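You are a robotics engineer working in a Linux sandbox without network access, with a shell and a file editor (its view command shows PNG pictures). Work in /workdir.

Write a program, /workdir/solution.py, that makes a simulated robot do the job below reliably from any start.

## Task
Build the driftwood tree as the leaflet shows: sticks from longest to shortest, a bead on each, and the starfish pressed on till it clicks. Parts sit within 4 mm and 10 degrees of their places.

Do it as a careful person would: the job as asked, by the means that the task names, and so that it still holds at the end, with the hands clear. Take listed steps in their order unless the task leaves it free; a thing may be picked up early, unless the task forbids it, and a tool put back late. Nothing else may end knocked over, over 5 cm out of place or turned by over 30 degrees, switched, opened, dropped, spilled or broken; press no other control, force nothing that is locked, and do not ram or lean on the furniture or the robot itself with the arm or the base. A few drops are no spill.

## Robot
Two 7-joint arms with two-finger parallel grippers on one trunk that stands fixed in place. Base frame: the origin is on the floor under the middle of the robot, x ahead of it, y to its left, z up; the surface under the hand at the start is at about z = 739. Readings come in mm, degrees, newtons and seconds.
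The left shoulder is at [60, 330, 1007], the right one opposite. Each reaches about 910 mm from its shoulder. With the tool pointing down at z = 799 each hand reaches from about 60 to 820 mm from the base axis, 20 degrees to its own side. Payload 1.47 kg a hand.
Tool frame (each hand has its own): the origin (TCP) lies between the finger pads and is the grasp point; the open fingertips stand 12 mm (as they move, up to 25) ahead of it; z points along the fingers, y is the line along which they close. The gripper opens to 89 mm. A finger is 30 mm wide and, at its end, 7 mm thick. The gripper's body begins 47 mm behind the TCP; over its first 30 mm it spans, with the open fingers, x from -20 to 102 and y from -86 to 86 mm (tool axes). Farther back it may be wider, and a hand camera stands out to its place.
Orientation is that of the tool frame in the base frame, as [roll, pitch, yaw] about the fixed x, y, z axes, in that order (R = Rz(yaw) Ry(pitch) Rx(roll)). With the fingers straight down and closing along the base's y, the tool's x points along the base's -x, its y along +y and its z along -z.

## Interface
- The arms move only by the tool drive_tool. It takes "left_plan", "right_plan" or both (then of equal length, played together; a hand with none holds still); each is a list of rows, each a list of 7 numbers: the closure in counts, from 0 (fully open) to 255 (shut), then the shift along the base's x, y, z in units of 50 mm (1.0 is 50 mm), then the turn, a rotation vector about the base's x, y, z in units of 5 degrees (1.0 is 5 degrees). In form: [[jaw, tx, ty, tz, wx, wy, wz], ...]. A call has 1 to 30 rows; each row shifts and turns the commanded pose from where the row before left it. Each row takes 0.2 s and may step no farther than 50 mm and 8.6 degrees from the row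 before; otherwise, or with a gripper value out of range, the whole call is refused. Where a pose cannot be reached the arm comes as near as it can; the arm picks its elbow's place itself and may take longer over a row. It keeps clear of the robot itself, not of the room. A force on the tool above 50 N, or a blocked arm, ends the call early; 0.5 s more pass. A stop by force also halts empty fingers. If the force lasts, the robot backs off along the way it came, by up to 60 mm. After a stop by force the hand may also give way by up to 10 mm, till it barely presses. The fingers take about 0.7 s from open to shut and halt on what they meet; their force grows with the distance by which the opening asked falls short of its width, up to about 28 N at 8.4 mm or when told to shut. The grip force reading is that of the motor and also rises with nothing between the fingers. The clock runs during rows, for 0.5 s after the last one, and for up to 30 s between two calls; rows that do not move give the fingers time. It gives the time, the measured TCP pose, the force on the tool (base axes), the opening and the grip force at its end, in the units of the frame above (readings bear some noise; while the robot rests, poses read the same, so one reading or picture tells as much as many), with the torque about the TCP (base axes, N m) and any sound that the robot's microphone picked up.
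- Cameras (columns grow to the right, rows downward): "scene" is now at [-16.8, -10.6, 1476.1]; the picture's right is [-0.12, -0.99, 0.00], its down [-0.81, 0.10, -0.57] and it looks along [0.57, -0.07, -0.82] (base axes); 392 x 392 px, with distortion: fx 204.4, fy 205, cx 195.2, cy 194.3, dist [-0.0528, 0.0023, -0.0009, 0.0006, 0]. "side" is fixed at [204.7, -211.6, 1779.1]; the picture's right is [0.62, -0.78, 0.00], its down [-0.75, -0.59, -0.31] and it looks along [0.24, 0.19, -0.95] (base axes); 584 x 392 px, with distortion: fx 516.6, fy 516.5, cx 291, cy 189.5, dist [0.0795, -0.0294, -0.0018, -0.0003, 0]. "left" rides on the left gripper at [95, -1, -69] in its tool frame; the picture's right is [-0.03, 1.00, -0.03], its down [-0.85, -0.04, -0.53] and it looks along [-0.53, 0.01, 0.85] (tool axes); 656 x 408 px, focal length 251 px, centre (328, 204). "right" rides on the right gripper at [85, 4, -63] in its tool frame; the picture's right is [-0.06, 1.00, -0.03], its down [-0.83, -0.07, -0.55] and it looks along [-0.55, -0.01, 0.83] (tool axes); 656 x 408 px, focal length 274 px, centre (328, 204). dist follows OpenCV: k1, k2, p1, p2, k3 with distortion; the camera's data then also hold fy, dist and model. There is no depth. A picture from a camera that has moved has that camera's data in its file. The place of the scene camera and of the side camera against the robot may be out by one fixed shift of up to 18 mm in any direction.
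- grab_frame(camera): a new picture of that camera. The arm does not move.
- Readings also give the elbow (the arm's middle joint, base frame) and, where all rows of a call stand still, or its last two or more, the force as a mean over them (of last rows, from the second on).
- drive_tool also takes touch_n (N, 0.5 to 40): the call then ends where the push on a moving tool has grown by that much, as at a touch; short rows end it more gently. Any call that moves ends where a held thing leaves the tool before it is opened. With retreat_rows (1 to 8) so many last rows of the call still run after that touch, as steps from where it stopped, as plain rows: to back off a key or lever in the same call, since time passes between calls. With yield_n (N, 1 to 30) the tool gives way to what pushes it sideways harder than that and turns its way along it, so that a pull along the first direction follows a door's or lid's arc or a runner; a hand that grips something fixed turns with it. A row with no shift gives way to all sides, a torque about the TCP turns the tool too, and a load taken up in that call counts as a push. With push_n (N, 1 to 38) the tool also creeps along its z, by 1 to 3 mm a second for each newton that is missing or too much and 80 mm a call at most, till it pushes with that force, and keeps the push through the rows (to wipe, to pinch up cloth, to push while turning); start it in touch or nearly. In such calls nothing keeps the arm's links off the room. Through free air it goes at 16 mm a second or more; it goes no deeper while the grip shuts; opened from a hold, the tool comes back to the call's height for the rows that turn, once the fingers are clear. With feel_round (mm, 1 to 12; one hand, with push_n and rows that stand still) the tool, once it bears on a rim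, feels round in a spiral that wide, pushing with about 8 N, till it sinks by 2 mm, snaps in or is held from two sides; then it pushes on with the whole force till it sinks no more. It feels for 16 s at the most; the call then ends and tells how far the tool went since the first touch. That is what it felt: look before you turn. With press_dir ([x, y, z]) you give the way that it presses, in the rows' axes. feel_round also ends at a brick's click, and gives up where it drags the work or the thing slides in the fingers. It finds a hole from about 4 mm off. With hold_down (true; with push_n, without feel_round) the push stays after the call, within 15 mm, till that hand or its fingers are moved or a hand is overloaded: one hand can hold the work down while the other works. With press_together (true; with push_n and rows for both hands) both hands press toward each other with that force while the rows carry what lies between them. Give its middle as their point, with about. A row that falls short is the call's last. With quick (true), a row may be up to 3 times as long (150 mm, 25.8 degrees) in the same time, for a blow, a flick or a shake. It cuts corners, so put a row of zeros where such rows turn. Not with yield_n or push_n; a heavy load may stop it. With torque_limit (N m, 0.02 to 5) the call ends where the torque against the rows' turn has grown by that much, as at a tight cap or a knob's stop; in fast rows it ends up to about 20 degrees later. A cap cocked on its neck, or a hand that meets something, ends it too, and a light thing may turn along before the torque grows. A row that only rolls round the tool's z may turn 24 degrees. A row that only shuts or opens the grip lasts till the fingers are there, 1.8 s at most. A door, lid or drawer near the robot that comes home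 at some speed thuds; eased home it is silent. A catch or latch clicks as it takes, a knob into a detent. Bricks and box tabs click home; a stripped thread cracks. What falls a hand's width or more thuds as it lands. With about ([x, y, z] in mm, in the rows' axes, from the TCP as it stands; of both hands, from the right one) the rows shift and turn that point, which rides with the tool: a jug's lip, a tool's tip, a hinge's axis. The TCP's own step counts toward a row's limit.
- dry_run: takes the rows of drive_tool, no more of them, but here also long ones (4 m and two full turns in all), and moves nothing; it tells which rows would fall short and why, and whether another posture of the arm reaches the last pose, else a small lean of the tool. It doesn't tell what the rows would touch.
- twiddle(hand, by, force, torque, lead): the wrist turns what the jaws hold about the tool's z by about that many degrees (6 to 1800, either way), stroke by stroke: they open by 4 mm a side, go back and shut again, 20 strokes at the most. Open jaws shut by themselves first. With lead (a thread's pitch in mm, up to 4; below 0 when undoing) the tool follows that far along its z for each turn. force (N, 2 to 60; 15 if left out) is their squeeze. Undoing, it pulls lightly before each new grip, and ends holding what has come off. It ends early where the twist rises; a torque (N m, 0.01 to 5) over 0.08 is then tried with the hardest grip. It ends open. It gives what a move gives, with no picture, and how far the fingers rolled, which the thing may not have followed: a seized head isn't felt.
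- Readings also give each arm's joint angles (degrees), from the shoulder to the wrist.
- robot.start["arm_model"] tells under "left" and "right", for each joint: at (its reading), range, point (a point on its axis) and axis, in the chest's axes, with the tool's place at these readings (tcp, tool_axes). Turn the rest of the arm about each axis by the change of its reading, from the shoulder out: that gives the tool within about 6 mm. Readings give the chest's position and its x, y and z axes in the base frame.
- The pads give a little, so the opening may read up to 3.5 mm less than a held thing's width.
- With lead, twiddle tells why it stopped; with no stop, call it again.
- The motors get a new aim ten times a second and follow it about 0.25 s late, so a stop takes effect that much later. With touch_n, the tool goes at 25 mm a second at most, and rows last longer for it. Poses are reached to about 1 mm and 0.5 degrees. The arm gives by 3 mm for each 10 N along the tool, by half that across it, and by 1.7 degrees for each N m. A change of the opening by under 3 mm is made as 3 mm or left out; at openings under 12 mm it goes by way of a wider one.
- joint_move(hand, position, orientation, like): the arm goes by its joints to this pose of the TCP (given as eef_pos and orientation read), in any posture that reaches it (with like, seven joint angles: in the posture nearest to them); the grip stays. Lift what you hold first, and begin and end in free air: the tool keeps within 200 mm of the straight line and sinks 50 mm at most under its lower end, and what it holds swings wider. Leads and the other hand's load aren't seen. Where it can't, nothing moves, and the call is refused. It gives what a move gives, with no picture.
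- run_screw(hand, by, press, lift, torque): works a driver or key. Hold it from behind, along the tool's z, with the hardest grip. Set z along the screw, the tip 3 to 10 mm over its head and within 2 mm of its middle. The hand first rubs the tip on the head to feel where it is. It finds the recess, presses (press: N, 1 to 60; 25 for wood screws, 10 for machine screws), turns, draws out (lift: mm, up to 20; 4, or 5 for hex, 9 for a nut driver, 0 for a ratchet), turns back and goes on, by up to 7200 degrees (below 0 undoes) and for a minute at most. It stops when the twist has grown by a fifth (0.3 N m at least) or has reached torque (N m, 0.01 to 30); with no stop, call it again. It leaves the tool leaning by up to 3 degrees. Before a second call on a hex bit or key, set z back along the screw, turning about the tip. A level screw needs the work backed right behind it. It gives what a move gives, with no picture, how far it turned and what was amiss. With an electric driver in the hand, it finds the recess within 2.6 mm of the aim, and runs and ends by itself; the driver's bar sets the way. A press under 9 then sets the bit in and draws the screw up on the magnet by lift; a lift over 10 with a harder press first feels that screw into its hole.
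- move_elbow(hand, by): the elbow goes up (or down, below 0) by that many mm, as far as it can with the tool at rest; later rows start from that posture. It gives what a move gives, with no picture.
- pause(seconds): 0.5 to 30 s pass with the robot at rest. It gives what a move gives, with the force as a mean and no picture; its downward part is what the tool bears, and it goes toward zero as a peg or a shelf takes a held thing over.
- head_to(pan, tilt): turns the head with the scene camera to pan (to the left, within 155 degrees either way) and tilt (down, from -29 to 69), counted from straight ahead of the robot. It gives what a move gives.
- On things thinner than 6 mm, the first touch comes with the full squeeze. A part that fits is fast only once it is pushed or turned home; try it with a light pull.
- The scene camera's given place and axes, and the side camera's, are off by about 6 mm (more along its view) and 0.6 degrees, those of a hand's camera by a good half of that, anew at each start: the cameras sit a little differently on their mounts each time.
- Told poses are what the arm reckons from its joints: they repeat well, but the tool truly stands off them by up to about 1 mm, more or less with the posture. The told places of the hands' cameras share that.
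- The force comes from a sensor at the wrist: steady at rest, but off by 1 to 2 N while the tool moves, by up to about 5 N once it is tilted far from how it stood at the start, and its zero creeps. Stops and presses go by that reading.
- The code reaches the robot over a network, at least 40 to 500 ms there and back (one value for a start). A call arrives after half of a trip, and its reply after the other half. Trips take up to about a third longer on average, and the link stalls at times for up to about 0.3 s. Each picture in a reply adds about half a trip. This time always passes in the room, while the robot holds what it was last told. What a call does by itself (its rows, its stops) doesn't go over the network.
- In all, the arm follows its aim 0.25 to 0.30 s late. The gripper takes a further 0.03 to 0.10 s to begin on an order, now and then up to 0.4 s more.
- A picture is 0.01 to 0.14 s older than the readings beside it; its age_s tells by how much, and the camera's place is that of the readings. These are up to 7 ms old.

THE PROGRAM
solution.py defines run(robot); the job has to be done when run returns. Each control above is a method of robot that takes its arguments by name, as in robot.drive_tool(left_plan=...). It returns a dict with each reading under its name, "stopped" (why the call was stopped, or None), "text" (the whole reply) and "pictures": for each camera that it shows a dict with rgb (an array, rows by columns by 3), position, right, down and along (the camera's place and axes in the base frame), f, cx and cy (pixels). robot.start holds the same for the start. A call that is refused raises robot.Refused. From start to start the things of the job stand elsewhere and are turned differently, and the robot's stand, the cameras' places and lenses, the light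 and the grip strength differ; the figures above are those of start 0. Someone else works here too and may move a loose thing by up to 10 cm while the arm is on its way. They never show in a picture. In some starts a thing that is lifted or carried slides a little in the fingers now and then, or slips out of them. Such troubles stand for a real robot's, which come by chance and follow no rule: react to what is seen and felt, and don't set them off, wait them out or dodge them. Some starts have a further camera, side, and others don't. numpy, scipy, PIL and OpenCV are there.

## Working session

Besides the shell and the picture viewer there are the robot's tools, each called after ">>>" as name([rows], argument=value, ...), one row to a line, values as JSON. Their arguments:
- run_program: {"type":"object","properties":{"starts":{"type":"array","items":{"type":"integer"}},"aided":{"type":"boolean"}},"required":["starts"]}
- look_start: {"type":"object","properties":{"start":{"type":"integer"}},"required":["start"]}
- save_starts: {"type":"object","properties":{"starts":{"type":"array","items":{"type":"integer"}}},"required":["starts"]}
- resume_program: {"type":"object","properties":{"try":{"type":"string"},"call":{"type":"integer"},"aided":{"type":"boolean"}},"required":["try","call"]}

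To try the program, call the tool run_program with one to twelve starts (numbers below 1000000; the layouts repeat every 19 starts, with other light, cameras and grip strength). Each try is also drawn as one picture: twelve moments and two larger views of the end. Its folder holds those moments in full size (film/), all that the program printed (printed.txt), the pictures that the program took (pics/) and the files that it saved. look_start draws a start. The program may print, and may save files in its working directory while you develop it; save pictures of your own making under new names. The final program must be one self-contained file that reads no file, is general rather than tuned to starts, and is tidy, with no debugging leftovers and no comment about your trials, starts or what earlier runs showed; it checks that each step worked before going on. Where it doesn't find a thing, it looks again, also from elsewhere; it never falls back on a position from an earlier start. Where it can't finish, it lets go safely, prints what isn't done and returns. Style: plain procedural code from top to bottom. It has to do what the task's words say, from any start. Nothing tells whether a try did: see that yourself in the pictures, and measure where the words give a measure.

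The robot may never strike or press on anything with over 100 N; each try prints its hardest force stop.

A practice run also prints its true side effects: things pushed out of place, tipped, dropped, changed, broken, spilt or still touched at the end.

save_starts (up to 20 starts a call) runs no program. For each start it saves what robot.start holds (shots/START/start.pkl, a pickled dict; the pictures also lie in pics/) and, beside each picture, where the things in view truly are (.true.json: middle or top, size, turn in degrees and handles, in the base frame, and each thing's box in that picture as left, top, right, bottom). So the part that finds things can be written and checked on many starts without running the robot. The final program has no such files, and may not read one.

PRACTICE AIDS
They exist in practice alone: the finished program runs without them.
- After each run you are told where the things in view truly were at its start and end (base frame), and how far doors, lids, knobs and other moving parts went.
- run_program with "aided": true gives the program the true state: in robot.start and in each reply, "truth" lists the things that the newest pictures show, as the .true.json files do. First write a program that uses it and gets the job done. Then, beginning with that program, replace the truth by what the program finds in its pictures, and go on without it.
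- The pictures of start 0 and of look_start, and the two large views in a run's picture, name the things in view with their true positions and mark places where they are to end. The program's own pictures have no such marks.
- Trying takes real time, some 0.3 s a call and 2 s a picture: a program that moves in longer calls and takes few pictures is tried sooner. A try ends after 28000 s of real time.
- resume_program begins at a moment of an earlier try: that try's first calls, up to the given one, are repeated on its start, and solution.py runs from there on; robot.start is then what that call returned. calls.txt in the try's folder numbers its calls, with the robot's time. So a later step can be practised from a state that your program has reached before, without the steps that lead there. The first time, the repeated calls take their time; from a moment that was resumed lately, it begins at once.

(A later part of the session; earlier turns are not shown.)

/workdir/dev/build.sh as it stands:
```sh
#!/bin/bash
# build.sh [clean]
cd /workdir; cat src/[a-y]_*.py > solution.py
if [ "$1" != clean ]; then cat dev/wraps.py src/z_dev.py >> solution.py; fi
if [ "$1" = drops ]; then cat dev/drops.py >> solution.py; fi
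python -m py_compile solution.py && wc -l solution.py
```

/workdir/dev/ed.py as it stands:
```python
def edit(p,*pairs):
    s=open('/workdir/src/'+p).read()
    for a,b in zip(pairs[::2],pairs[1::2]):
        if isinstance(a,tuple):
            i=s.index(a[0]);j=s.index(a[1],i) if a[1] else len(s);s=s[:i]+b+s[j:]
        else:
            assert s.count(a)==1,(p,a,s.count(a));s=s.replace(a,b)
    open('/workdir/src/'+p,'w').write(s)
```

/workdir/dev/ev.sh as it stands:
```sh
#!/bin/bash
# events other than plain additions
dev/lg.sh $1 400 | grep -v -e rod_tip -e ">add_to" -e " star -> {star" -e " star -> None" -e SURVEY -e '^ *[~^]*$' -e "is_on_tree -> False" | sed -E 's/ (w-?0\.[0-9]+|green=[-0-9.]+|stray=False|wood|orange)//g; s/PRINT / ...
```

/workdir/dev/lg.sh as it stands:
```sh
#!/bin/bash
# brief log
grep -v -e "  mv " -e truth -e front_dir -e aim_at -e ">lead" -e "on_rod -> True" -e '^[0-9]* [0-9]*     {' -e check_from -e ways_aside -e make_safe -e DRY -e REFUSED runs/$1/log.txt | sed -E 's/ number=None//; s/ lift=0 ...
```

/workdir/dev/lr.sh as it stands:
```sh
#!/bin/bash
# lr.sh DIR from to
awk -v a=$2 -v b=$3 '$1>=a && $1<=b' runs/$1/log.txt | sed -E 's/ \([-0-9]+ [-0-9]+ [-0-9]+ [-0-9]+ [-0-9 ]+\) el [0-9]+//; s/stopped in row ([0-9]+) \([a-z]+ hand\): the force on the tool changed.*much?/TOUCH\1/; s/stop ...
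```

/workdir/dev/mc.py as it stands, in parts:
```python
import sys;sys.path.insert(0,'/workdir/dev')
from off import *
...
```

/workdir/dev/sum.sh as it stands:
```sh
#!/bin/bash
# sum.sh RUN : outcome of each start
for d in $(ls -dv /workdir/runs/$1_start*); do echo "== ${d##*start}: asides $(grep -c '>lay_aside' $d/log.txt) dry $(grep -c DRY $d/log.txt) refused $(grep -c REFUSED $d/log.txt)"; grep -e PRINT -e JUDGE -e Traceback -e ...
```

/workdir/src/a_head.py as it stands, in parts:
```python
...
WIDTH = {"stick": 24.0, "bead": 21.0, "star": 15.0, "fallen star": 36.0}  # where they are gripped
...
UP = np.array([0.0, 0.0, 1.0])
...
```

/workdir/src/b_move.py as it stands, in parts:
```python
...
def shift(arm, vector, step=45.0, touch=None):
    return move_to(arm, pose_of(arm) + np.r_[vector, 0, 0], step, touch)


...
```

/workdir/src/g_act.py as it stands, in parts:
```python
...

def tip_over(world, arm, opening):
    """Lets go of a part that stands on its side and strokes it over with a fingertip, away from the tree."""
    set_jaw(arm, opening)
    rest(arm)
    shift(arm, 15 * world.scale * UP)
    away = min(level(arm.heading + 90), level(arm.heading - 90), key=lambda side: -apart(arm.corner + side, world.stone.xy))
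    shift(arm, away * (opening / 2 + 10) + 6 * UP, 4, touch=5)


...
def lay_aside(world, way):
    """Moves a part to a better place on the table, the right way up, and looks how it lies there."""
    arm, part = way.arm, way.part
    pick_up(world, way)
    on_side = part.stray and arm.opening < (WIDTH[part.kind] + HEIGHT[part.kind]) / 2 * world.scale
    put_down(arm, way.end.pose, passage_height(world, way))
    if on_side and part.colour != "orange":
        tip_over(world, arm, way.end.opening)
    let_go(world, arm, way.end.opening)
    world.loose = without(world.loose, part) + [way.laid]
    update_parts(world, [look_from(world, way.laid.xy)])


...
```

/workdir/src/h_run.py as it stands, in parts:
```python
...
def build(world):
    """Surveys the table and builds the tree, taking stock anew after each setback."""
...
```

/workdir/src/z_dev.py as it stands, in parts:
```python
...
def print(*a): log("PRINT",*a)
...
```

```bash
cd /workdir && dev/ev.sh 028_start24; echo; dev/ev.sh 028_start20
```

```text
29 49 >lay_aside {left {[627 76] yaw=-67 stick number=6} {c4.81 [618 96 750 -67 30] sh22 o35} {c0.72 [634 161 750 -75 30] sh22 o43} c12}
50 85 >lay_aside {right {[660 -69] yaw=-89 stick number=3} {c17 [660 -119 750 90 15] sh50 o34} {c0.18 [451 -227 750 -15 15] sh50 o43} c23}
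71 122 >lay_aside {left {[501 243] yaw=-68 stick number=0} {c0.66 [500 246 750 -68 30] sh2.5 o43} {c0.62 [558 218 750 45 30] sh2.5 o43} c9.13}
149 274 DROP roll
158 293 Setback: the fingers are empty.
165 305 Setback: the next part is not in sight.
183 331 stray -> {[678 262] yaw=68 stick stray=True number=1 match=0.81} 
185 340 >lay_aside {left {[678 262] yaw=68 stick stray=True number=1 match=0.81} {c5.2 [638 162 750 68 0.0] sh106 o41} {c0.07 [487 293 750 -30 0.0] sh106 o43} c14}
197 367 >tip_over left 43
210 388 Setback: the stick is no longer where it was.
215 396 Setback: the next part is not in sight.
232 420 stray -> {[580 244] yaw=140 stick stray=True number=1 match=0.87} 
235 433 >lay_aside {left {[580 244] yaw=140 stick stray=True number=1 match=0.87} {c0.19 [578 245 750 -40 30] sh2.5 o43} {c1.48 [379 277 750 75 30] sh2.5 o43} c10}
247 461 >tip_over left 43
260 486 Setback: the stick is no longer where it was.
265 494 Setback: the next part is not in sight.
283 519 stray -> {[368 280] yaw=68 stick stray=True number=1 match=0.86} 
286 534 >lay_aside {right {[368 280] yaw=68 stick stray=True number=1 match=0.86} {c0.21 [367 277 750 68 30] sh2.5 o43} {c0.09 [358 257 750 60 30] sh2.5 o43} c10}
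298 558 >tip_over right 43
314 582 Setback: the stick is no longer where it was.
319 593 Setback: the next part is not in sight.
337 619 stray -> {[352 270] yaw=52 stick stray=True number=1 match=0.84} 
340 633 >lay_aside {right {[352 270] yaw=52 stick stray=True number=1 match=0.84} {c0.15 [350 268 750 52 30] sh2.5 o43} {c0.04 [358 237 750 60 30] sh2.5 o43} c12}
352 658 >tip_over right 43
361 670 Setback: the next part is not in sight.
378 694 stray -> {[350 248] yaw=56 stick stray=True number=1 match=0.81} 
381 709 >lay_aside {right {[350 248] yaw=56 stick stray=True number=1 match=0.81} {c0.06 [348 245 750 56 30] sh2.5 o43} {c0.04 [358 237 750 60 30] sh2.5 o43} c12}
394 734 >tip_over right 43
407 753 Setback: the stick is no longer where it was.
412 761 Setback: the next part is not in sight.
429 786 stray -> {[350 244] yaw=56 stick stray=True number=1 match=0.84} 
432 800 >lay_aside {right {[350 244] yaw=56 stick stray=True number=1 match=0.84} {c0.05 [348 241 750 56 30] sh2.5 o43} {c0.04 [358 237 750 60 30] sh2.5 o43} c13}
444 825 >tip_over right 43
458 851 Setback: the stick is no longer where it was.
463 861 Setback: the next part is not in sight.
481 887 stray -> {[352 248] yaw=56 stick stray=True number=1 match=0.83} 
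484 901 >lay_aside {right {[352 248] yaw=56 stick stray=True number=1 match=0.83} {c0.06 [350 245 750 56 30] sh2.5 o43} {c0.08 [351 245 750 75 30] sh2.5 o43} c14}
497 926 >tip_over right 43
510 948 Setback: the stick is no longer where it was.
515 955 Setback: the next part is not in sight.
532 978 stray -> {[342 248] yaw=72 stick stray=True number=1 match=0.87} 
535 993 >lay_aside {right {[342 248] yaw=72 stick stray=True number=1 match=0.87} {c0.05 [341 245 750 72 30] sh2.5 o43} {c0.05 [339 237 750 75 30] sh2.5 o43} c14}
546 1015 >tip_over right 43
559 1037 Setback: the stick is no longer where it was.
564 1044 Setback: the next part is not in sight.
581 1068 stray -> {[332 242] yaw=68 stick stray=True number=1 match=0.82} 
584 1082 >lay_aside {right {[332 242] yaw=68 stick stray=True number=1 match=0.82} {c0.02 [331 239 750 68 30] sh2.5 o43} {c0.03 [339 197 750 75 30] sh2.5 o43} c15}
595 1104 >tip_over right 43
609 1129 Setback: the stick is no longer where it was.
614 1138 Setback: the next part is not in sight.

26 57 >lay_aside {right {[608 -26] yaw=-36 bead green} {c3.57 [607 -27 737 45 30] sh2.5 o29} {c0.01 [517 -101 737 30 30] sh2.5 o37} c9.04}
103 222 DROP roll
112 243 Setback: the fingers are empty.
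167 359 >lay_aside {left {[332 276] yaw=-37 stick number=2} {c1.35 [321 285 737 -37 0.0] sh15 o40} {c0.09 [445 120 737 0.0 0.0] sh15 o40} c8.13}
195 414 DROP over
199 423 Setback: the fingers are empty.
205 432 Setback: the next part is not in sight.
222 463 stray -> {[320 122] yaw=176 stick stray=True number=2 match=0.85} 
224 474 >lay_aside {right {[320 122] yaw=176 stick stray=True number=2 match=0.85} {c4.12 [404 116 737 176 0.0] sh84 o40} {c0.56 [375 120 737 0.0 0.0] sh84 o40} c11}
292 619 >lay_aside {right {[596 -168] yaw=-83 stick number=3} {c1.75 [598 -183 737 96 0.0] sh15 o40} {c0.01 [425 -183 737 15 0.0] sh15 o40} c9.68}
362 760 >lay_aside {left {[299 99] yaw=-4.58 stick number=4} {c1.12 [293 100 737 -4.6 15] sh6.0 o40} {c0.28 [374 100 737 -0.0 15] sh6.0 o40} c7.77}
391 817 DROP stone
395 825 Setback: the fingers are empty.
401 834 Setback: the next part is not in sight.
418 861 stray -> {[596 278] yaw=80 stick stray=True number=4 match=0.87} 
421 871 >lay_aside {left {[596 278] yaw=80 stick stray=True number=4 match=0.87} {c2.72 [601 311 737 -100 30] sh34 o40} {c0.03 [510 137 737 -30 30] sh34 o40} c9.02}
545 1112 DROP stone
549 1120 Setback: the fingers are empty.
555 1130 Setback: the next part is not in sight.
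632 1272 DROP stone
636 1282 Setback: the fingers are empty.
642 1291 Setback: the next part is not in sight.
662 1324 star -> {fallen star number=0 [453 114] yaw=375 stray=True match=0.81} 
665 1336 >lay_aside {left {fallen star number=0 [453 114] yaw=375 stray=True match=0.81} {c1.74 [424 106 751 15 -28] sh30 o50} {c0.68 [513 123 745 -30 62] sh7.72 o81} c9.
671 1352 Setback: the fingers did not close on the fallen star.
692 1387 star -> {fallen star number=0 [459 112] yaw=375 stray=True match=0.87} 
695 1398 >lay_aside {left {fallen star number=0 [459 112] yaw=375 stray=True match=0.87} {c3.76 [430 104 751 15 -28] sh30 o50} {c1.79 [463 119 745 -120 62] sh7.72 o81} c1
748 1499 The tree is built.
748 1499 JUDGE 0:+0/z+0 1:+0/z+0 T180 2:+0/z+0 3:-1/z+0 4:-1/z+0 5:-1/z+0 6:-1/z+0 7:+0/z+1 loose ()
748 1499 END real 1514 cpu 68
```

```bash
cd /workdir && dev/lr.sh 028_start24 386 401 140 | grep -v lay_; echo; dev/lr.sh 028_start20 668 672 120;  dev/lr.sh 028_start20 698 714 160
```

```text
386 722 mv r [349.2 246.3 746.4] 56 F (0.4 -0.5 -0.1) w 43.3 TOUCH21 {'stops so far': 1}
387 722 mv r [349.1 246.2 747.4] 56 F (0.7 -0.3 -0.6) w 43.3 {'stops so far': 1}
388 724 mv r [349.3 246.3 747.8] 56 F (0.9 -0.7 1.2) w 18.3 {'stops so far': 1}
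389 725 mv r [348.6 245.7 751.7] 56 F (0.6 -0.7 -1.2) w 18.3 {'stops so far': 1}
390 726 mv r [348.9 246.0 776.8] 56 F (0.5 -0.3 -0.9) w 18.3 {'stops so far': 1}
391 728 mv r [349.1 245.8 792.7] 56 F (0.4 -0.8 -0.9) w 18.3 {'stops so far': 1}
392 729 mv r [359.1 237.6 791.0] 60 F (0.6 -0.8 -1.0) w 18.3 {'stops so far': 1}
393 731 mv r [358.3 238.0 759.6] 60 F (0.5 -0.4 -0.9) w 18.3 {'stops so far': 1}
394 734 mv r [359.0 238.1 747.9] 60 F (0.4 -0.5 0.1) w 18.3 TOUCH11 {'stops so far': 1}
394 734 >tip_over right 43.31
395 735 mv r [359.0 238.1 747.9] 60 F (0.5 -0.5 -0.4) w 44.1 {'stops so far': 1}
396 736 mv r [358.3 237.3 764.4] 60 F (0.5 -0.7 -0.4) w 44.1 {'stops so far': 1}
397 739 mv r [331.5 253.9 771.4] 60 F (0.4 -0.4 -0.3) w 44.1 {'stops so far': 1}
398 740 mv r [331.5 253.9 771.4] 60 F (0.4 -0.6 -0.5) w 44.1 {'stops so far': 1}
399 741 mv r [331.3 253.5 791.0] 60 F (0.5 -0.7 -0.8) w 44.1 {'stops so far': 1}
400 743 mv r [331.5 253.6 1098.5] 60 F (0.8 -0.2 -0.9) w 44.1 {'stops so far': 1}
401 745 mv r [338.4 200.7 1098.3] 60 F (0.5 -0.7 -0.4) w 44.1 {'stops so far': 1}

668 1344 mv l [424.4 105.9 776.3] 15 F (1.0 -0.2 0.0) w 50.8 {'hardest press of base trunk or arm so far': '56 N' 'stops
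669 1349 mv l [424.5 105.7 748.2] 16 F (0.7 0.0 0.5) w 50.8 TOUCH20 {'hardest press of base trunk or arm so far': '56 N'
670 1350 mv l [424.7 105.7 749.2] 16 F (0.7 -0.2 -0.1) w 50.8 {'hardest press of base trunk or arm so far': '56 N' 'stop
671 1352 mv l [429.7 104.6 758.5] 15 F (2.0 0.8 16.9) w 22.0 {'hardest press of base trunk or arm so far': '56 N' 'stops
671 1352 PRINT Setback: the fingers did not close on the fallen star.
671 1352 >make_safe 
672 1354 mv l [430.2 104.9 758.6] 15 F (0.7 -0.1 -0.3) w 30.8 {'hardest press of base trunk or arm so far': '56 N' 'stop
698 1406 mv l [430.5 104.4 776.6] 16 F (0.8 -0.2 -0.2) w 50.8 {'hardest press of base trunk or arm so far': '56 N' 'stops so far': 1}
699 1411 mv l [430.4 104.4 748.2] 16 F (0.6 -0.2 0.4) w 50.8 TOUCH21 {'hardest press of base trunk or arm so far': '56 N' 'stops so far': 1}
700 1412 mv l [430.4 105.3 749.2] 16 F (0.5 -0.2 -0.1) w 50.8 {'hardest press of base trunk or arm so far': '56 N' 'stops so far': 1}
701 1414 mv l [430.6 104.5 750.2] 16 F (-0.2 0.4 2.8) w 35.3 {'hardest press of base trunk or arm so far': '56 N' 'stops so far': 1}
702 1415 mv l [430.3 105.0 753.9] 16 F (0.7 -0.3 0.0) w 35.3 {'hardest press of base trunk or arm so far': '56 N' 'stops so far': 1}
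703 1416 mv l [430.3 105.3 777.8] 16 F (0.5 -0.3 -0.5) w 35.3 {'hardest press of base trunk or arm so far': '56 N' 'stops so far': 1}
704 1419 mv l [430.0 104.6 975.5] 16 F (0.8 -0.2 -0.7) w 35.3 {'hardest press of base trunk or arm so far': '56 N' 'stops so far': 1}
705 1425 mv l [464.3 119.1 785.9] -120 F (1.3 0.0 0.5) w 35.3 {'hardest press of base trunk or arm so far': '56 N' 'stops so far': 1}
706 1428 mv l [464.4 118.7 754.9] -120 F (1.3 0.2 0.6) w 35.3 {'hardest press of base trunk or arm so far': '56 N' 'stops so far': 1}
707 1430 mv l [464.2 118.7 744.9] -120 F (1.5 -0.1 0.7) w 35.3 TOUCH10 {'hardest press of base trunk or arm so far': '56 N' 'stops so far': 1}
708 1432 mv l [464.1 118.8 744.8] -120 F (1.2 0.0 0.6) w 81.5 {'hardest press of base trunk or arm so far': '56 N' 'stops so far': 1}
709 1434 mv l [464.2 118.7 764.0] -120 F (1.3 -0.1 0.6) w 81.5 {'hardest press of base trunk or arm so far': '56 N' 'stops so far': 1}
710 1436 mv l [463.9 119.2 1070.3] -120 F (1.3 0.0 0.4) w 81.5 {'hardest press of base trunk or arm so far': '56 N' 'stops so far': 1}
711 1441 mv l [421.3 107.0 1069.6] 0 F (0.6 0.1 0.3) w 81.5 {'hardest press of base trunk or arm so far': '56 N' 'stops so far': 1}
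712 1442 mv l [421.5 107.1 1069.7] 0 F (0.5 0.0 0.4) w 88.7 {'hardest press of base trunk or arm so far': '56 N' 'stops so far': 1}
713 1442 truth ((stone tre (490.0 5.0 860.0) 171.0 0))
713 1442 spot_star -> {kind=star colour=orange number=0 xy=[462.0 113.1] yaw=149.87 stray=False match=0.9} 
714 1445 mv l [461.8 113.4 1069.1] -30 F (0.5 0.2 0.8) w 88.7 {'hardest press of base trunk or arm so far': '56 N' 'stops so far': 1}
```

```bash
cd /workdir && grep -m1 -B2 "hardest press" runs/028_start20/log.txt | cut -c1-200; grep -m1 "stops so far" runs/028_start24/log.txt | cut -c1-200; cat > solution.py <<'E'
import numpy as np
def run(robot):
    h='right';jaw=int(255*(1-43.3/88.8));a=np.array([np.cos(np.radians(150)),np.sin(np.radians(150)),0]);U=np.array([0,0,1.])
    def go(v,n):
        r=robot.drive_tool(right_plan=[[jaw,*(v/50/n).tolist(),0,0,0]]*n,touch_n=5);r=robot.grab_frame(camera=h)
        print([(t['centre'],t['tilt']) for t in r['truth'] if abs(t['centre'][0]-350)<40 and abs(t['centre'][1]-245)<40])
    go(a*10+U*11,4)
    for i in range(5): go(a*6+U*3.6,2)
E
```

```text
105 227     mv l [464.5, 172.1, 845.9] -100 F (1.2 0.7 0.6) w 23.6 (113 -28 -113 131 36 54 -126) el 1253  
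106 230     mv l [464.8, 172.0, 846.2] -156 F (0.8 0.4 1.5) w 23.6 (74 -94 -120 157 -27 10 -175) el 956  
107 234     mv l [456.8, 173.3, 822.8] -156 F (1.1 0.0 1.2) w 23.6 (70 -100 -127 155 -42 15 -170) el 920 stopped in row 11 (left hand): the arm was blocked (forearm on somethi {'the left forearm leant
153 284     mv l [542.1, 233.9, 822.1] -155 F (-0.6 0.2 -0.8) w 26.5 (79 -101 -114 139 -23 23 -176) el 930 stopped in row 9 (left hand): the arm was blocked; the commanded pose  {'the left forearm lea
```

>>> resume_program(try="028_start24", call=395, aided=true)

```text
start 24: the program ran to its end; ended at 744 s after 12 calls; force stops 0; side effects: none; picture: runs/029_start24/film.png
truly, at the start (base frame, mm): stone tree base middle [545.0, 29.0, 887.0], turned -78.0 degrees; driftwood stick middle [501.0, 245.0, 757.0], turned -70.0 degrees; sea glass bead middle [382.0, -182.0, 754.0], turned -87.0 degrees; driftwood stick middle [347.0, 219.0, 757.0], turned -96.0 degrees; sea glass bead middle [328.0, -220.0, 754.0], turned 121.0 degrees; driftwood stick middle [434.0, 205.0, 757.0], turned 85.0 degrees; sea glass bead middle [378.0, 100.0, 754.0], turned -154.0 degrees; driftwood stick middle [660.0, -69.0, 757.0], turned -89.0 degrees; sea glass bead middle [496.0, -92.0, 754.0], turned 178.0 degrees; driftwood stick middle [640.0, 347.0, 757.0], turned 8.0 degrees; sea glass bead middle [330.0, -62.0, 754.0], turned 76.0 degrees; driftwood stick middle [437.0, -18.0, 757.0], turned -75.0 degrees; sea glass bead middle [473.0, -181.0, 754.0], turned -47.0 degrees; driftwood stick middle [628.0, 76.0, 757.0], turned 110.0 degrees; sea glass bead middle [389.0, -109.0, 754.0], turned 142.0 degrees; starfish topper middle [556.0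, -182.0, 803.0], turned -164.0 degrees
truly, at the end (base frame, mm): stone tree base middle [545.0, 29.0, 887.0], turned -78.0 degrees; driftwood stick middle [545.0, 28.0, 800.0], turned 102.0 degrees; sea glass bead middle [545.0, 29.0, 815.0], turned -58.0 degrees; driftwood stick middle [348.0, 244.0, 761.0], turned -123.0 degrees; sea glass bead middle [328.0, -220.0, 754.0], turned 121.0 degrees; driftwood stick middle [434.0, 205.0, 757.0], turned 85.0 degrees; sea glass bead middle [378.0, 100.0, 754.0], turned -154.0 degrees; driftwood stick middle [499.0, -239.0, 757.0], turned 166.0 degrees; sea glass bead middle [496.0, -92.0, 754.0], turned 178.0 degrees; driftwood stick middle [643.0, 347.0, 757.0], turned 18.0 degrees; sea glass bead middle [330.0, -62.0, 754.0], turned 76.0 degrees; driftwood stick middle [437.0, -18.0, 757.0], turned -75.0 degrees; sea glass bead middle [473.0, -181.0, 754.0], turned -47.0 degrees; driftwood stick middle [635.0, 138.0, 757.0], turned 124.0 degrees; sea glass bead middle [389.0, -109.0, 754.0], turned 142.0 degrees; starfish topper middle [556.0, -182.0, 803.0], turned -164.0 degrees
[([359.0, 237.0, 761.0], 90)]
[([356.0, 239.0, 761.0], 87)]
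[([351.0, 242.0, 761.0], 87)]
[([348.0, 245.0, 762.0], 82)]
[([345.0, 246.0, 763.0], 70)]
[([348.0, 244.0, 761.0], 87)]
```

```bash
cd /workdir && sed -i 's/go(a\*10+U\*11,4)/go(a*10+U*22,4)/; s/for i in range(5): go(a\*6+U\*3.6,2)/for i in range(6): go(a*6+U*.7,2)/' solution.py
```

```text
(no output)
```

>>> resume_program(try="028_start24", call=395, aided=true)

```text
start 24: the program ran to its end; ended at 745 s after 14 calls; force stops 0; side effects: none; picture: runs/030_start24/film.png
truly, at the start (base frame, mm): stone tree base middle [545.0, 29.0, 887.0], turned -78.0 degrees; driftwood stick middle [501.0, 245.0, 757.0], turned -70.0 degrees; sea glass bead middle [382.0, -182.0, 754.0], turned -87.0 degrees; driftwood stick middle [347.0, 219.0, 757.0], turned -96.0 degrees; sea glass bead middle [328.0, -220.0, 754.0], turned 121.0 degrees; driftwood stick middle [434.0, 205.0, 757.0], turned 85.0 degrees; sea glass bead middle [378.0, 100.0, 754.0], turned -154.0 degrees; driftwood stick middle [660.0, -69.0, 757.0], turned -89.0 degrees; sea glass bead middle [496.0, -92.0, 754.0], turned 178.0 degrees; driftwood stick middle [640.0, 347.0, 757.0], turned 8.0 degrees; sea glass bead middle [330.0, -62.0, 754.0], turned 76.0 degrees; driftwood stick middle [437.0, -18.0, 757.0], turned -75.0 degrees; sea glass bead middle [473.0, -181.0, 754.0], turned -47.0 degrees; driftwood stick middle [628.0, 76.0, 757.0], turned 110.0 degrees; sea glass bead middle [389.0, -109.0, 754.0], turned 142.0 degrees; starfish topper middle [556.0, -182.0, 803.0], turned -164.0 degrees
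truly, at the end (base frame, mm): stone tree base middle [545.0, 29.0, 887.0], turned -78.0 degrees; driftwood stick middle [545.0, 28.0, 800.0], turned 102.0 degrees; sea glass bead middle [545.0, 29.0, 815.0], turned -58.0 degrees; driftwood stick middle [336.0, 252.0, 757.0], turned -120.0 degrees; driftwood stick middle [434.0, 205.0, 757.0], turned 85.0 degrees; sea glass bead middle [378.0, 100.0, 754.0], turned -154.0 degrees; driftwood stick middle [499.0, -239.0, 757.0], turned 166.0 degrees; sea glass bead middle [496.0, -92.0, 754.0], turned 178.0 degrees; driftwood stick middle [643.0, 347.0, 757.0], turned 18.0 degrees; driftwood stick middle [437.0, -18.0, 757.0], turned -75.0 degrees; sea glass bead middle [473.0, -181.0, 754.0], turned -47.0 degrees; driftwood stick middle [635.0, 138.0, 757.0], turned 124.0 degrees; sea glass bead middle [389.0, -109.0, 754.0], turned 142.0 degrees; starfish topper middle [556.0, -182.0, 803.0], turned -164.0 degrees; tin middle [451.0, 404.0, 760.0], turned -143.0 degrees; tin middle [374.0, 463.0, 760.0], turned 165.0 degrees
[([359.0, 237.0, 761.0], 90)]
[([357.0, 239.0, 761.0], 87)]
[([353.0, 241.0, 762.0], 79)]
[([350.0, 243.0, 763.0], 67)]
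[([336.0, 252.0, 757.0], 1)]
[([336.0, 252.0, 757.0], 0)]
[([336.0, 252.0, 757.0], 0)]
```

```bash
cd /workdir && cat > /tmp/e.py <<'E'
import sys;sys.path.insert(0,'/workdir/dev')
from ed import edit
edit('g_act.py','def tip_over(world, arm, opening):','def tip_over(world, arm, part, opening):',
'shift(arm, 15 * world.scale * UP)','shift(arm, 0.83 * WIDTH[part.kind] * world.scale * UP)',
'(opening / 2 + 10) + 6 * UP','(opening / 2 + 18) + 3 * UP',
'tip_over(world, arm, way.end.opening)','tip_over(world, arm, part, way.end.opening)')
E
python /tmp/e.py; dev/build.sh
```

```text
1574 solution.py
```

>>> run_program(starts=[8,15,21,30,31,35,36,37,38], aided=true)

```text
start 8: the program ran to its end; ended at 576 s after 373 calls; force stops 0; side effects: tree stick2 on the floor; picture: runs/031_start8/film.png
truly, at the start (base frame, mm): stone tree base middle [462.0, 175.0, 858.0], turned -160.0 degrees; driftwood stick middle [326.0, 272.0, 739.0], turned -87.0 degrees; sea glass bead middle [364.0, 102.0, 737.0], turned -124.0 degrees; driftwood stick middle [267.0, 273.0, 739.0], turned 89.0 degrees; sea glass bead middle [734.0, -63.0, 737.0], turned -32.0 degrees; driftwood stick middle [570.0, -22.0, 739.0], turned -100.0 degrees; sea glass bead middle [346.0, -96.0, 737.0], turned -133.0 degrees; driftwood stick middle [550.0, 428.0, 739.0], turned -78.0 degrees; sea glass bead middle [610.0, 173.0, 737.0], turned 67.0 degrees; driftwood stick middle [393.0, 346.0, 739.0], turned -93.0 degrees; sea glass bead middle [395.0, 26.0, 737.0], turned -65.0 degrees; driftwood stick middle [465.0, 13.0, 739.0], turned -130.0 degrees; sea glass bead middle [389.0, -92.0, 737.0], turned 173.0 degrees; driftwood stick middle [587.0, 238.0, 739.0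], turned -97.0 degrees; sea glass bead middle [323.0, -41.0, 737.0], turned -131.0 degrees; starfish topper middle [500.0, -91.0, 781.0], turned 31.0 degrees
truly, at the end (base frame, mm): stone tree base middle [462.0, 175.0, 858.0], turned -160.0 degrees; driftwood stick middle [461.0, 175.0, 778.0], turned -160.0 degrees; sea glass bead middle [461.0, 176.0, 793.0], turned -138.0 degrees; driftwood stick middle [591.0, 298.0, -1.0], turned 17.0 degrees; sea glass bead middle [734.0, -63.0, 737.0], turned -32.0 degrees; driftwood stick middle [570.0, -22.0, 739.0], turned -100.0 degrees; sea glass bead middle [346.0, -96.0, 737.0], turned -133.0 degrees; driftwood stick middle [550.0, 428.0, 739.0], turned -78.0 degrees; sea glass bead middle [610.0, 173.0, 737.0], turned 67.0 degrees; driftwood stick middle [393.0, 346.0, 739.0], turned -93.0 degrees; sea glass bead middle [395.0, 26.0, 737.0], turned -65.0 degrees; driftwood stick middle [465.0, 13.0, 739.0], turned -130.0 degrees; sea glass bead middle [389.0, -92.0, 737.0], turned 173.0 degrees; driftwood stick middle [587.0, 238.0, 739.0], turned -97.0 degrees; sea glass bead middle [323.0, -41.0, 737.0], turned -131.0 degrees; starfish topper middle [500.0, -91.0, 781.0], turned 31.0 degrees

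start 15: the program ran to its end; ended at 1146 s after 626 calls; force stops 0; side effects: none; picture: runs/031_start15/film.png
truly, at the start (base frame, mm): stone tree base middle [424.0, -20.0, 877.0], turned 17.0 degrees; driftwood stick middle [348.0, 213.0, 756.0], turned 81.0 degrees; sea glass bead middle [420.0, -164.0, 754.0], turned 160.0 degrees; driftwood stick middle [473.0, 231.0, 756.0], turned 101.0 degrees; sea glass bead middle [286.0, -34.0, 754.0], turned 157.0 degrees; driftwood stick middle [470.0, -228.0, 756.0], turned 3.0 degrees; sea glass bead middle [550.0, -9.0, 754.0], turned -21.0 degrees; driftwood stick middle [556.0, 226.0, 756.0], turned -66.0 degrees; sea glass bead middle [364.0, -253.0, 754.0], turned 143.0 degrees; driftwood stick middle [254.0, 114.0, 756.0], turned -103.0 degrees; sea glass bead middle [371.0, -312.0, 754.0], turned -98.0 degrees; driftwood stick middle [556.0, -118.0, 756.0], turned -26.0 degrees; sea glass bead middle [381.0, -156.0, 754.0], turned 53.0 degrees; driftwood stick middle [287.0, -175.0, 756.0], turned 119.0 degrees; sea glass bead middle [338.0, -98.0, 754.0], turned -6.0 degrees; starfish topper middle [644.0, -283.0, 799.0], turned -98.0 degrees
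truly, at the end (base frame, mm): stone tree base middle [424.0, -20.0, 877.0], turned 17.0 degrees; driftwood stick middle [423.0, -21.0, 796.0], turned -165.0 degrees; sea glass bead middle [423.0, -20.0, 810.0], turned 101.0 degrees; driftwood stick middle [423.0, -20.0, 825.0], turned -139.0 degrees; sea glass bead middle [424.0, -20.0, 926.0], turned 158.0 degrees; driftwood stick middle [423.0, -21.0, 854.0], turned -3.0 degrees; sea glass bead middle [423.0, -20.0, 868.0], turned 27.0 degrees; driftwood stick middle [423.0, -20.0, 883.0], turned 29.0 degrees; sea glass bead middle [423.0, -20.0, 897.0], turned 124.0 degrees; driftwood stick middle [424.0, -21.0, 911.0], turned -6.0 degrees; sea glass bead middle [423.0, -20.0, 839.0], turned -101.0 degrees; driftwood stick middle [424.0, -20.0, 940.0], turned 31.0 degrees; sea glass bead middle [424.0, -20.0, 955.0], turned 7.0 degrees; driftwood stick middle [424.0, -20.0, 969.0], turned -165.0 degrees; sea glass bead middle [424.0, -20.0, 984.0], turned -126.0 degrees; starfish topper middle [424.0, -20.0, 1029.0], turned -166.0 degrees

start 21: the program ran to its end; ended at 757 s after 448 calls; force stops 0; side effects: none; picture: runs/031_start21/film.png
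truly, at the start (base frame, mm): stone tree base middle [541.0, 76.0, 865.0], turned -90.0 degrees; driftwood stick middle [332.0, 225.0, 749.0], turned -96.0 degrees; sea glass bead middle [504.0, -191.0, 746.0], turned 91.0 degrees; driftwood stick middle [499.0, 246.0, 749.0], turned -86.0 degrees; sea glass bead middle [372.0, -76.0, 746.0], turned 83.0 degrees; driftwood stick middle [666.0, -139.0, 749.0], turned -88.0 degrees; sea glass bead middle [315.0, 95.0, 746.0], turned 178.0 degrees; driftwood stick middle [595.0, -142.0, 749.0], turned 89.0 degrees; sea glass bead middle [444.0, -12.0, 746.0], turned 29.0 degrees; driftwood stick middle [631.0, 268.0, 748.0], turned 103.0 degrees; sea glass bead middle [437.0, 83.0, 746.0], turned -79.0 degrees; driftwood stick middle [446.0, 186.0, 749.0], turned -61.0 degrees; sea glass bead middle [405.0, -148.0, 746.0], turned -122.0 degrees; driftwood stick middle [587.0, 237.0, 749.0], turned -80.0 degrees; sea glass bead middle [389.0, -265.0, 746.0], turned 50.0 degrees; starfish topper middle [535.0, -91.0, 790.0], turned 58.0 degrees
truly, at the end (base frame, mm): stone tree base middle [541.0, 76.0, 865.0], turned -91.0 degrees; driftwood stick middle [541.0, 76.0, 787.0], turned -92.0 degrees; sea glass bead middle [541.0, 76.0, 968.0], turned 74.0 degrees; driftwood stick middle [541.0, 76.0, 815.0], turned -68.0 degrees; sea glass bead middle [541.0, 76.0, 912.0], turned 110.0 degrees; driftwood stick middle [541.0, 75.0, 843.0], turned -110.0 degrees; sea glass bead middle [541.0, 76.0, 856.0], turned 134.0 degrees; driftwood stick middle [541.0, 75.0, 870.0], turned 103.0 degrees; sea glass bead middle [541.0, 76.0, 884.0], turned 30.0 degrees; driftwood stick middle [541.0, 76.0, 898.0], turned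 66.0 degrees; sea glass bead middle [541.0, 76.0, 829.0], turned -80.0 degrees; driftwood stick middle [541.0, 76.0, 926.0], turned -75.0 degrees; sea glass bead middle [541.0, 76.0, 940.0], turned -87.0 degrees; driftwood stick middle [541.0, 76.0, 954.0], turned -91.0 degrees; sea glass bead middle [541.0, 76.0, 801.0], turned 78.0 degrees; starfish topper middle [541.0, 76.0, 1011.0], turned 89.0 degrees

start 30: the program ran to its end; ended at 847 s after 497 calls; force stops 0; side effects: none; picture: runs/031_start30/film.png
truly, at the start (base frame, mm): stone tree base middle [620.0, 84.0, 879.0], turned -69.0 degrees; driftwood stick middle [721.0, 305.0, 753.0], turned 85.0 degrees; sea glass bead middle [449.0, -133.0, 750.0], turned 108.0 degrees; driftwood stick middle [442.0, 217.0, 753.0], turned -90.0 degrees; sea glass bead middle [392.0, -106.0, 750.0], turned -147.0 degrees; driftwood stick middle [612.0, 302.0, 753.0], turned 99.0 degrees; sea glass bead middle [459.0, -204.0, 750.0], turned 7.0 degrees; driftwood stick middle [655.0, -164.0, 753.0], turned 107.0 degrees; sea glass bead middle [705.0, 11.0, 750.0], turned 59.0 degrees; driftwood stick middle [520.0, 235.0, 753.0], turned -90.0 degrees; sea glass bead middle [503.0, 111.0, 750.0], turned -86.0 degrees; driftwood stick middle [464.0, 20.0, 753.0], turned -88.0 degrees; sea glass bead middle [498.0, -190.0, 750.0], turned 58.0 degrees; driftwood stick middle [529.0, -76.0, 753.0], turned 4.0 degrees; sea glass bead middle [400.0, -5.0, 750.0], turned 102.0 degrees; starfish topper middle [594.0, -189.0, 798.0], turned 64.0 degrees
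truly, at the end (base frame, mm): stone tree base middle [620.0, 84.0, 879.0], turned -69.0 degrees; driftwood stick middle [620.0, 85.0, 794.0], turned -69.0 degrees; sea glass bead middle [619.0, 85.0, 810.0], turned 123.0 degrees; driftwood stick middle [620.0, 85.0, 825.0], turned -45.0 degrees; sea glass bead middle [620.0, 85.0, 840.0], turned -119.0 degrees; driftwood stick middle [620.0, 85.0, 855.0], turned 92.0 degrees; sea glass bead middle [620.0, 84.0, 870.0], turned 11.0 degrees; driftwood stick middle [619.0, 85.0, 885.0], turned -55.0 degrees; sea glass bead middle [619.0, 84.0, 900.0], turned 43.0 degrees; driftwood stick middle [619.0, 84.0, 915.0], turned -90.0 degrees; sea glass bead middle [620.0, 85.0, 930.0], turned -85.0 degrees; driftwood stick middle [620.0, 84.0, 945.0], turned -53.0 degrees; sea glass bead middle [619.0, 84.0, 960.0], turned 72.0 degrees; driftwood stick middle [619.0, 85.0, 976.0], turned -68.0 degrees; sea glass bead middle [619.0, 85.0, 991.0], turned 115.0 degrees; starfish topper middle [620.0, 84.0, 1038.0], turned -69.0 degrees

start 31: the program ran to its end; ended at 818 s after 503 calls; force stops 0; side effects: none; picture: runs/031_start31/film.png
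truly, at the start (base frame, mm): stone tree base middle [524.0, -56.0, 862.0], turned -115.0 degrees; driftwood stick middle [559.0, 148.0, 741.0], turned -104.0 degrees; sea glass bead middle [606.0, -149.0, 739.0], turned 140.0 degrees; driftwood stick middle [419.0, 186.0, 741.0], turned 36.0 degrees; sea glass bead middle [391.0, 55.0, 739.0], turned 141.0 degrees; driftwood stick middle [666.0, 90.0, 741.0], turned 64.0 degrees; sea glass bead middle [489.0, 111.0, 739.0], turned -141.0 degrees; driftwood stick middle [613.0, -225.0, 741.0], turned -147.0 degrees; sea glass bead middle [333.0, -158.0, 739.0], turned 49.0 degrees; driftwood stick middle [402.0, -287.0, 741.0], turned -168.0 degrees; sea glass bead middle [355.0, -46.0, 739.0], turned -71.0 degrees; driftwood stick middle [796.0, 214.0, 741.0], turned 24.0 degrees; sea glass bead middle [649.0, -81.0, 739.0], turned 13.0 degrees; driftwood stick middle [383.0, 7.0, 741.0], turned -168.0 degrees; sea glass bead middle [416.0, -101.0, 739.0], turned 101.0 degrees; starfish topper middle [463.0, -188.0, 784.0], turned 38.0 degrees
truly, at the end (base frame, mm): stone tree base middle [524.0, -55.0, 862.0], turned -115.0 degrees; driftwood stick middle [524.0, -55.0, 781.0], turned 64.0 degrees; sea glass bead middle [524.0, -56.0, 969.0], turned 78.0 degrees; driftwood stick middle [524.0, -55.0, 810.0], turned -91.0 degrees; sea glass bead middle [524.0, -55.0, 911.0], turned 96.0 degrees; driftwood stick middle [523.0, -55.0, 839.0], turned -134.0 degrees; sea glass bead middle [524.0, -55.0, 853.0], turned -142.0 degrees; driftwood stick middle [524.0, -55.0, 868.0], turned -102.0 degrees; sea glass bead middle [524.0, -55.0, 796.0], turned 83.0 degrees; driftwood stick middle [524.0, -55.0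, 896.0], turned -137.0 degrees; sea glass bead middle [524.0, -55.0, 824.0], turned -32.0 degrees; driftwood stick middle [524.0, -56.0, 925.0], turned -99.0 degrees; sea glass bead middle [524.0, -55.0, 940.0], turned -26.0 degrees; driftwood stick middle [524.0, -55.0, 954.0], turned -115.0 degrees; sea glass bead middle [524.0, -55.0, 882.0], turned 85.0 degrees; starfish topper middle [524.0, -55.0, 1014.0], turned 66.0 degrees

start 35: the program ran to its end; ended at 881 s after 499 calls; force stops 0; side effects: none; picture: runs/031_start35/film.png
truly, at the start (base frame, mm): stone tree base middle [513.0, -99.0, 861.0], turned 69.0 degrees; driftwood stick middle [495.0, 114.0, 747.0], turned -111.0 degrees; sea glass bead middle [385.0, -73.0, 745.0], turned 71.0 degrees; driftwood stick middle [560.0, -290.0, 747.0], turned -90.0 degrees; sea glass bead middle [333.0, -115.0, 745.0], turned -98.0 degrees; driftwood stick middle [613.0, 102.0, 747.0], turned -86.0 degrees; sea glass bead middle [616.0, -127.0, 745.0], turned -137.0 degrees; driftwood stick middle [447.0, 115.0, 747.0], turned 69.0 degrees; sea glass bead middle [296.0, -36.0, 745.0], turned 124.0 degrees; driftwood stick middle [349.0, 62.0, 747.0], turned 86.0 degrees; sea glass bead middle [583.0, -420.0, 745.0], turned 85.0 degrees; driftwood stick middle [564.0, 80.0, 747.0], turned -72.0 degrees; sea glass bead middle [344.0, -382.0, 745.0], turned 5.0 degrees; driftwood stick middle [306.0, -244.0, 747.0], turned -59.0 degrees; sea glass bead middle [380.0, -272.0, 745.0], turned 164.0 degrees; starfish topper middle [496.0, -306.0, 787.0], turned -102.0 degrees
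truly, at the end (base frame, mm): stone tree base middle [513.0, -99.0, 861.0], turned 68.0 degrees; driftwood stick middle [513.0, -100.0, 784.0], turned -111.0 degrees; sea glass bead middle [513.0, -99.0, 879.0], turned 86.0 degrees; driftwood stick middle [513.0, -98.0, 811.0], turned -86.0 degrees; sea glass bead middle [513.0, -99.0, 825.0], turned -68.0 degrees; driftwood stick middle [513.0, -99.0, 838.0], turned 51.0 degrees; sea glass bead middle [513.0, -99.0, 933.0], turned 177.0 degrees; driftwood stick middle [513.0, -100.0, 865.0], turned 84.0 degrees; sea glass bead middle [513.0, -99.0, 960.0], turned 169.0 degrees; driftwood stick middle [513.0, -99.0, 892.0], turned 48.0 degrees; sea glass bead middle [514.0, -99.0, 906.0], turned 129.0 degrees; driftwood stick middle [513.0, -98.0, 920.0], turned -95.0 degrees; sea glass bead middle [513.0, -98.0, 852.0], turned 42.0 degrees; driftwood stick middle [514.0, -99.0, 947.0], turned -110.0 degrees; starfish topper middle [513.0, -99.0, 1003.0], turned -110.0 degrees; white gift box left front ear middle [397.0, 426.0, 740.0], turned to 0.0 degrees (shut 90.0, open 0.0)
truly, parts that move: white gift box left front ear turns from 90 (shut) to 0 (open) degrees: 0 at the start, 0 to 0 on the way, 0 at the end

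start 36: the program ran to its end; ended at 922 s after 504 calls; force stops 0; side effects: none; picture: runs/031_start36/film.png
truly, at the start (base frame, mm): stone tree base middle [502.0, 77.0, 880.0], turned -106.0 degrees; driftwood stick middle [512.0, 313.0, 755.0], turned -61.0 degrees; sea glass bead middle [456.0, -49.0, 752.0], turned 63.0 degrees; driftwood stick middle [608.0, 218.0, 755.0], turned 102.0 degrees; sea glass bead middle [546.0, -133.0, 752.0], turned 41.0 degrees; driftwood stick middle [653.0, -132.0, 755.0], turned -87.0 degrees; sea glass bead middle [609.0, 95.0, 752.0], turned -88.0 degrees; driftwood stick middle [369.0, 292.0, 755.0], turned 92.0 degrees; sea glass bead middle [308.0, 1.0, 752.0], turned 90.0 degrees; driftwood stick middle [418.0, 255.0, 755.0], turned -83.0 degrees; sea glass bead middle [317.0, 89.0, 752.0], turned 10.0 degrees; driftwood stick middle [378.0, 130.0, 755.0], turned -43.0 degrees; sea glass bead middle [304.0, 157.0, 752.0], turned -117.0 degrees; driftwood stick middle [583.0, -43.0, 755.0], turned 83.0 degrees; sea glass bead middle [330.0, -125.0, 752.0], turned -149.0 degrees; starfish topper middle [482.0, -110.0, 799.0], turned 105.0 degrees
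truly, at the end (base frame, mm): stone tree base middle [501.0, 77.0, 880.0], turned -106.0 degrees; driftwood stick middle [502.0, 77.0, 796.0], turned -107.0 degrees; sea glass bead middle [501.0, 76.0, 900.0], turned 33.0 degrees; driftwood stick middle [501.0, 77.0, 826.0], turned 96.0 degrees; sea glass bead middle [501.0, 76.0, 930.0], turned -18.0 degrees; driftwood stick middle [501.0, 77.0, 855.0], turned -126.0 degrees; sea glass bead middle [501.0, 77.0, 960.0], turned -134.0 degrees; driftwood stick middle [502.0, 77.0, 885.0], turned 88.0 degrees; sea glass bead middle [502.0, 77.0, 989.0], turned 45.0 degrees; driftwood stick middle [502.0, 77.0, 915.0], turned 52.0 degrees; sea glass bead middle [501.0, 77.0, 840.0], turned -35.0 degrees; driftwood stick middle [502.0, 77.0, 945.0], turned -91.0 degrees; sea glass bead middle [501.0, 77.0, 870.0], turned -146.0 degrees; driftwood stick middle [502.0, 76.0, 975.0], turned 73.0 degrees; sea glass bead middle [501.0, 77.0, 811.0], turned -119.0 degrees; starfish topper middle [501.0, 77.0, 1036.0], turned 73.0 degrees

start 37: the program ran to its end; ended at 937 s after 443 calls; force stops 0; side effects: none; picture: runs/031_start37/film.png
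truly, at the start (base frame, mm): stone tree base middle [523.0, 59.0, 870.0], turned -69.0 degrees; driftwood stick middle [414.0, 206.0, 746.0], turned 91.0 degrees; sea glass bead middle [326.0, 307.0, 744.0], turned 73.0 degrees; driftwood stick middle [517.0, 258.0, 746.0], turned 98.0 degrees; sea glass bead middle [404.0, -15.0, 744.0], turned -43.0 degrees; driftwood stick middle [457.0, -133.0, 746.0], turned 4.0 degrees; sea glass bead middle [384.0, 63.0, 744.0], turned 71.0 degrees; driftwood stick middle [629.0, 265.0, 746.0], turned -87.0 degrees; sea glass bead middle [609.0, 70.0, 744.0], turned 136.0 degrees; driftwood stick middle [579.0, 237.0, 746.0], turned 82.0 degrees; sea glass bead middle [344.0, -141.0, 744.0], turned 26.0 degrees; driftwood stick middle [456.0, 333.0, 746.0], turned -75.0 degrees; sea glass bead middle [479.0, 211.0, 744.0], turned -90.0 degrees; driftwood stick middle [713.0, -218.0, 746.0], turned -11.0 degrees; sea glass bead middle [334.0, 7.0, 744.0], turned 54.0 degrees; starfish topper middle [553.0, -181.0, 790.0], turned 34.0 degrees
truly, at the end (base frame, mm): stone tree base middle [522.0, 59.0, 870.0], turned -69.0 degrees; driftwood stick middle [522.0, 60.0, 787.0], turned 115.0 degrees; sea glass bead middle [523.0, 60.0, 979.0], turned 178.0 degrees; driftwood stick middle [522.0, 60.0, 817.0], turned 139.0 degrees; sea glass bead middle [522.0, 60.0, 831.0], turned -13.0 degrees; driftwood stick middle [522.0, 60.0, 846.0], turned -83.0 degrees; sea glass bead middle [523.0, 59.0, 861.0], turned 43.0 degrees; driftwood stick middle [522.0, 60.0, 876.0], turned -52.0 degrees; sea glass bead middle [522.0, 60.0, 802.0], turned -166.0 degrees; driftwood stick middle [522.0, 60.0, 905.0], turned 93.0 degrees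; sea glass bead middle [522.0, 59.0, 920.0], turned 87.0 degrees; driftwood stick middle [522.0, 60.0, 935.0], turned -49.0 degrees; sea glass bead middle [522.0, 60.0, 949.0], turned -75.0 degrees; driftwood stick middle [523.0, 59.0, 964.0], turned 116.0 degrees; sea glass bead middle [523.0, 59.0, 890.0], turned -3.0 degrees; starfish topper middle [522.0, 59.0, 1025.0], turned 114.0 degrees

start 38: the program ran to its end; ended at 786 s after 476 calls; force stops 0; side effects: none; picture: runs/031_start38/film.png
truly, at the start (base frame, mm): stone tree base middle [559.0, -106.0, 862.0], turned -113.0 degrees; driftwood stick middle [625.0, 208.0, 747.0], turned -4.0 degrees; sea glass bead middle [446.0, -260.0, 745.0], turned -138.0 degrees; driftwood stick middle [437.0, 72.0, 747.0], turned -103.0 degrees; sea glass bead middle [578.0, -377.0, 745.0], turned -44.0 degrees; driftwood stick middle [528.0, 74.0, 747.0], turned -124.0 degrees; sea glass bead middle [377.0, -373.0, 745.0], turned -166.0 degrees; driftwood stick middle [622.0, -266.0, 747.0], turned -116.0 degrees; sea glass bead middle [455.0, -89.0, 745.0], turned 159.0 degrees; driftwood stick middle [364.0, 75.0, 747.0], turned -90.0 degrees; sea glass bead middle [665.0, -50.0, 745.0], turned -161.0 degrees; driftwood stick middle [470.0, -198.0, 747.0], turned 171.0 degrees; sea glass bead middle [656.0, -87.0, 745.0], turned 90.0 degrees; driftwood stick middle [660.0, 120.0, 747.0], turned 4.0 degrees; sea glass bead middle [671.0, -361.0, 745.0], turned 53.0 degrees; starfish topper middle [452.0, -313.0, 788.0], turned 10.0 degrees
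truly, at the end (base frame, mm): stone tree base middle [559.0, -106.0, 862.0], turned -113.0 degrees; driftwood stick middle [559.0, -106.0, 785.0], turned 68.0 degrees; sea glass bead middle [559.0, -106.0, 881.0], turned -128.0 degrees; driftwood stick middle [560.0, -106.0, 812.0], turned -88.0 degrees; sea glass bead middle [559.0, -106.0, 826.0], turned -28.0 degrees; driftwood stick middle [559.0, -105.0, 840.0], turned -131.0 degrees; sea glass bead middle [559.0, -105.0, 853.0], turned -167.0 degrees; driftwood stick middle [559.0, -106.0, 867.0], turned -98.0 degrees; sea glass bead middle [559.0, -105.0, 964.0], turned 160.0 degrees; driftwood stick middle [558.0, -106.0, 895.0], turned -134.0 degrees; sea glass bead middle [559.0, -106.0, 908.0], turned -139.0 degrees; driftwood stick middle [559.0, -105.0, 922.0], turned 84.0 degrees; sea glass bead middle [559.0, -105.0, 936.0], turned 22.0 degrees; driftwood stick middle [559.0, -106.0, 950.0], turned 69.0 degrees; sea glass bead middle [559.0, -106.0, 799.0], turned 69.0 degrees; starfish topper middle [559.0, -106.0, 1006.0], turned 68.0 degrees
```

```bash
cd /workdir && dev/sum.sh 031
```

```text
== 8: asides 4 dry 60 refused 0
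84 152 Setback: the fingers are empty.
90 160   is_on_tree -> False 
92 161 Setback: the next part is not in sight.
137 230 Setback: the fingers are empty.
185 296 Setback: the fingers are empty.
233 363 Setback: the fingers are empty.
279 421 Setback: no hand can get at the next stick.
323 493 Setback: no hand can get at the next stick.
368 566 Setback: the fingers are empty.
372 576 Not done: 6 sticks, 6 beads and the starfish are not on the tree.
372 576 JUDGE 0:+0/z-1 loose ((drift (591.0 298.0 -1.0)) (sea g (734.0 -63.0 737.0)) (drift (570.0 -22.0 739.0)) (sea g (346.0 -96.0 737.0)) (drift (550.0 428.0 739.0)) (
372 576 END real 421.7 cpu 53.88
84 152     mv r [266.6, 272.6, 919.5] 88'heard': 'thud
== 15: asides 7 dry 8 refused 0
79 148 Setback: the fingers are empty.
85 155   is_on_tree -> False 
87 157 Setback: the next part is not in sight.
359 680 Setback: the fingers are empty.
625 1145 The tree is built.
625 1145 JUDGE 0:-2/z+0 1:+0/z+0 2:-1/z+0 3:-2/z+0 4:-2/z-2 5:-2/z-2 6:-3/z-2 7:-3/z+1 loose ()
625 1145 END real 1122.04 cpu 61.35
== 21: asides 1 dry 0 refused 0
447 757 The tree is built.
447 757 JUDGE 0:-1/z+0 1:-1/z+0 2:+0/z+0 3:+0/z-1 4:-2/z-1 5:+0/z-1 6:-1/z-1 7:+0/z+1 loose ()
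447 757 END real 1003.34 cpu 22.22
== 30: asides 5 dry 0 refused 0
496 847 The tree is built.
496 847 JUDGE 0:+0/z-1 1:+0/z+0 2:+0/z-1 3:+0/z-1 4:+0/z-1 5:+0/z-2 6:+0/z-1 7:+0/z+1 loose ()
496 847 END real 991.33 cpu 33.16
== 31: asides 5 dry 3 refused 0
73 129   is_on_tree -> True 
457 762 Setback: the star is no longer where it was.
502 818 The tree is built.
502 818 JUDGE 0:-1/z-1 1:+0/z-1 2:+0/z-1 3:-1/z-1 4:-1/z-2 5:+0/z-2 6:-1/z-2 7:+1/z+1 loose ()
502 818 END real 939.31 cpu 34.57
== 35: asides 4 dry 0 refused 0
458 828 Setback: the star is no longer where it was.
498 881 The tree is built.
498 881 JUDGE 0:+1/z-1 1:+2/z-2 2:+2/z-2 3:+2/z-3 4:+1/z-3 5:+1/z-3 6:+1/z-3 7:+2/z+1 loose ()
498 881 END real 999.33 cpu 28.96
== 36: asides 3 dry 0 refused 0
24 43 Setback: 14 parts are in sight instead of 15.
145 288 Setback: the arm fell short of a pose.
503 922 The tree is built.
503 922 JUDGE 0:-1/z+0 1:-2/z+0 2:-1/z-1 3:+0/z-1 4:-1/z-1 5:-1/z+0 6:-2/z+0 7:-1/z+1 loose ()
503 922 END real 1013.86 cpu 45.23
== 37: asides 1 dry 0 refused 0
250 557 Setback: the fingers are empty.
442 936 The tree is built.
442 936 JUDGE 0:+4/z-1 1:+4/z-1 2:+5/z-1 3:+3/z-1 4:+3/z-2 5:+4/z-1 6:+4/z-2 7:+3/z+0 loose ()
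442 936 END real 1134.93 cpu 26.4
== 38: asides 3 dry 0 refused 1
35 63 Setback: the fingers are empty.
474 786 The tree is built.
474 786 JUDGE 0:+1/z+0 1:+1/z+0 2:+1/z+0 3:+1/z+0 4:+0/z+0 5:+1/z+0 6:+1/z+1 7:+1/z+0 loose ()
474 786 END real 985.69 cpu 35.36
```

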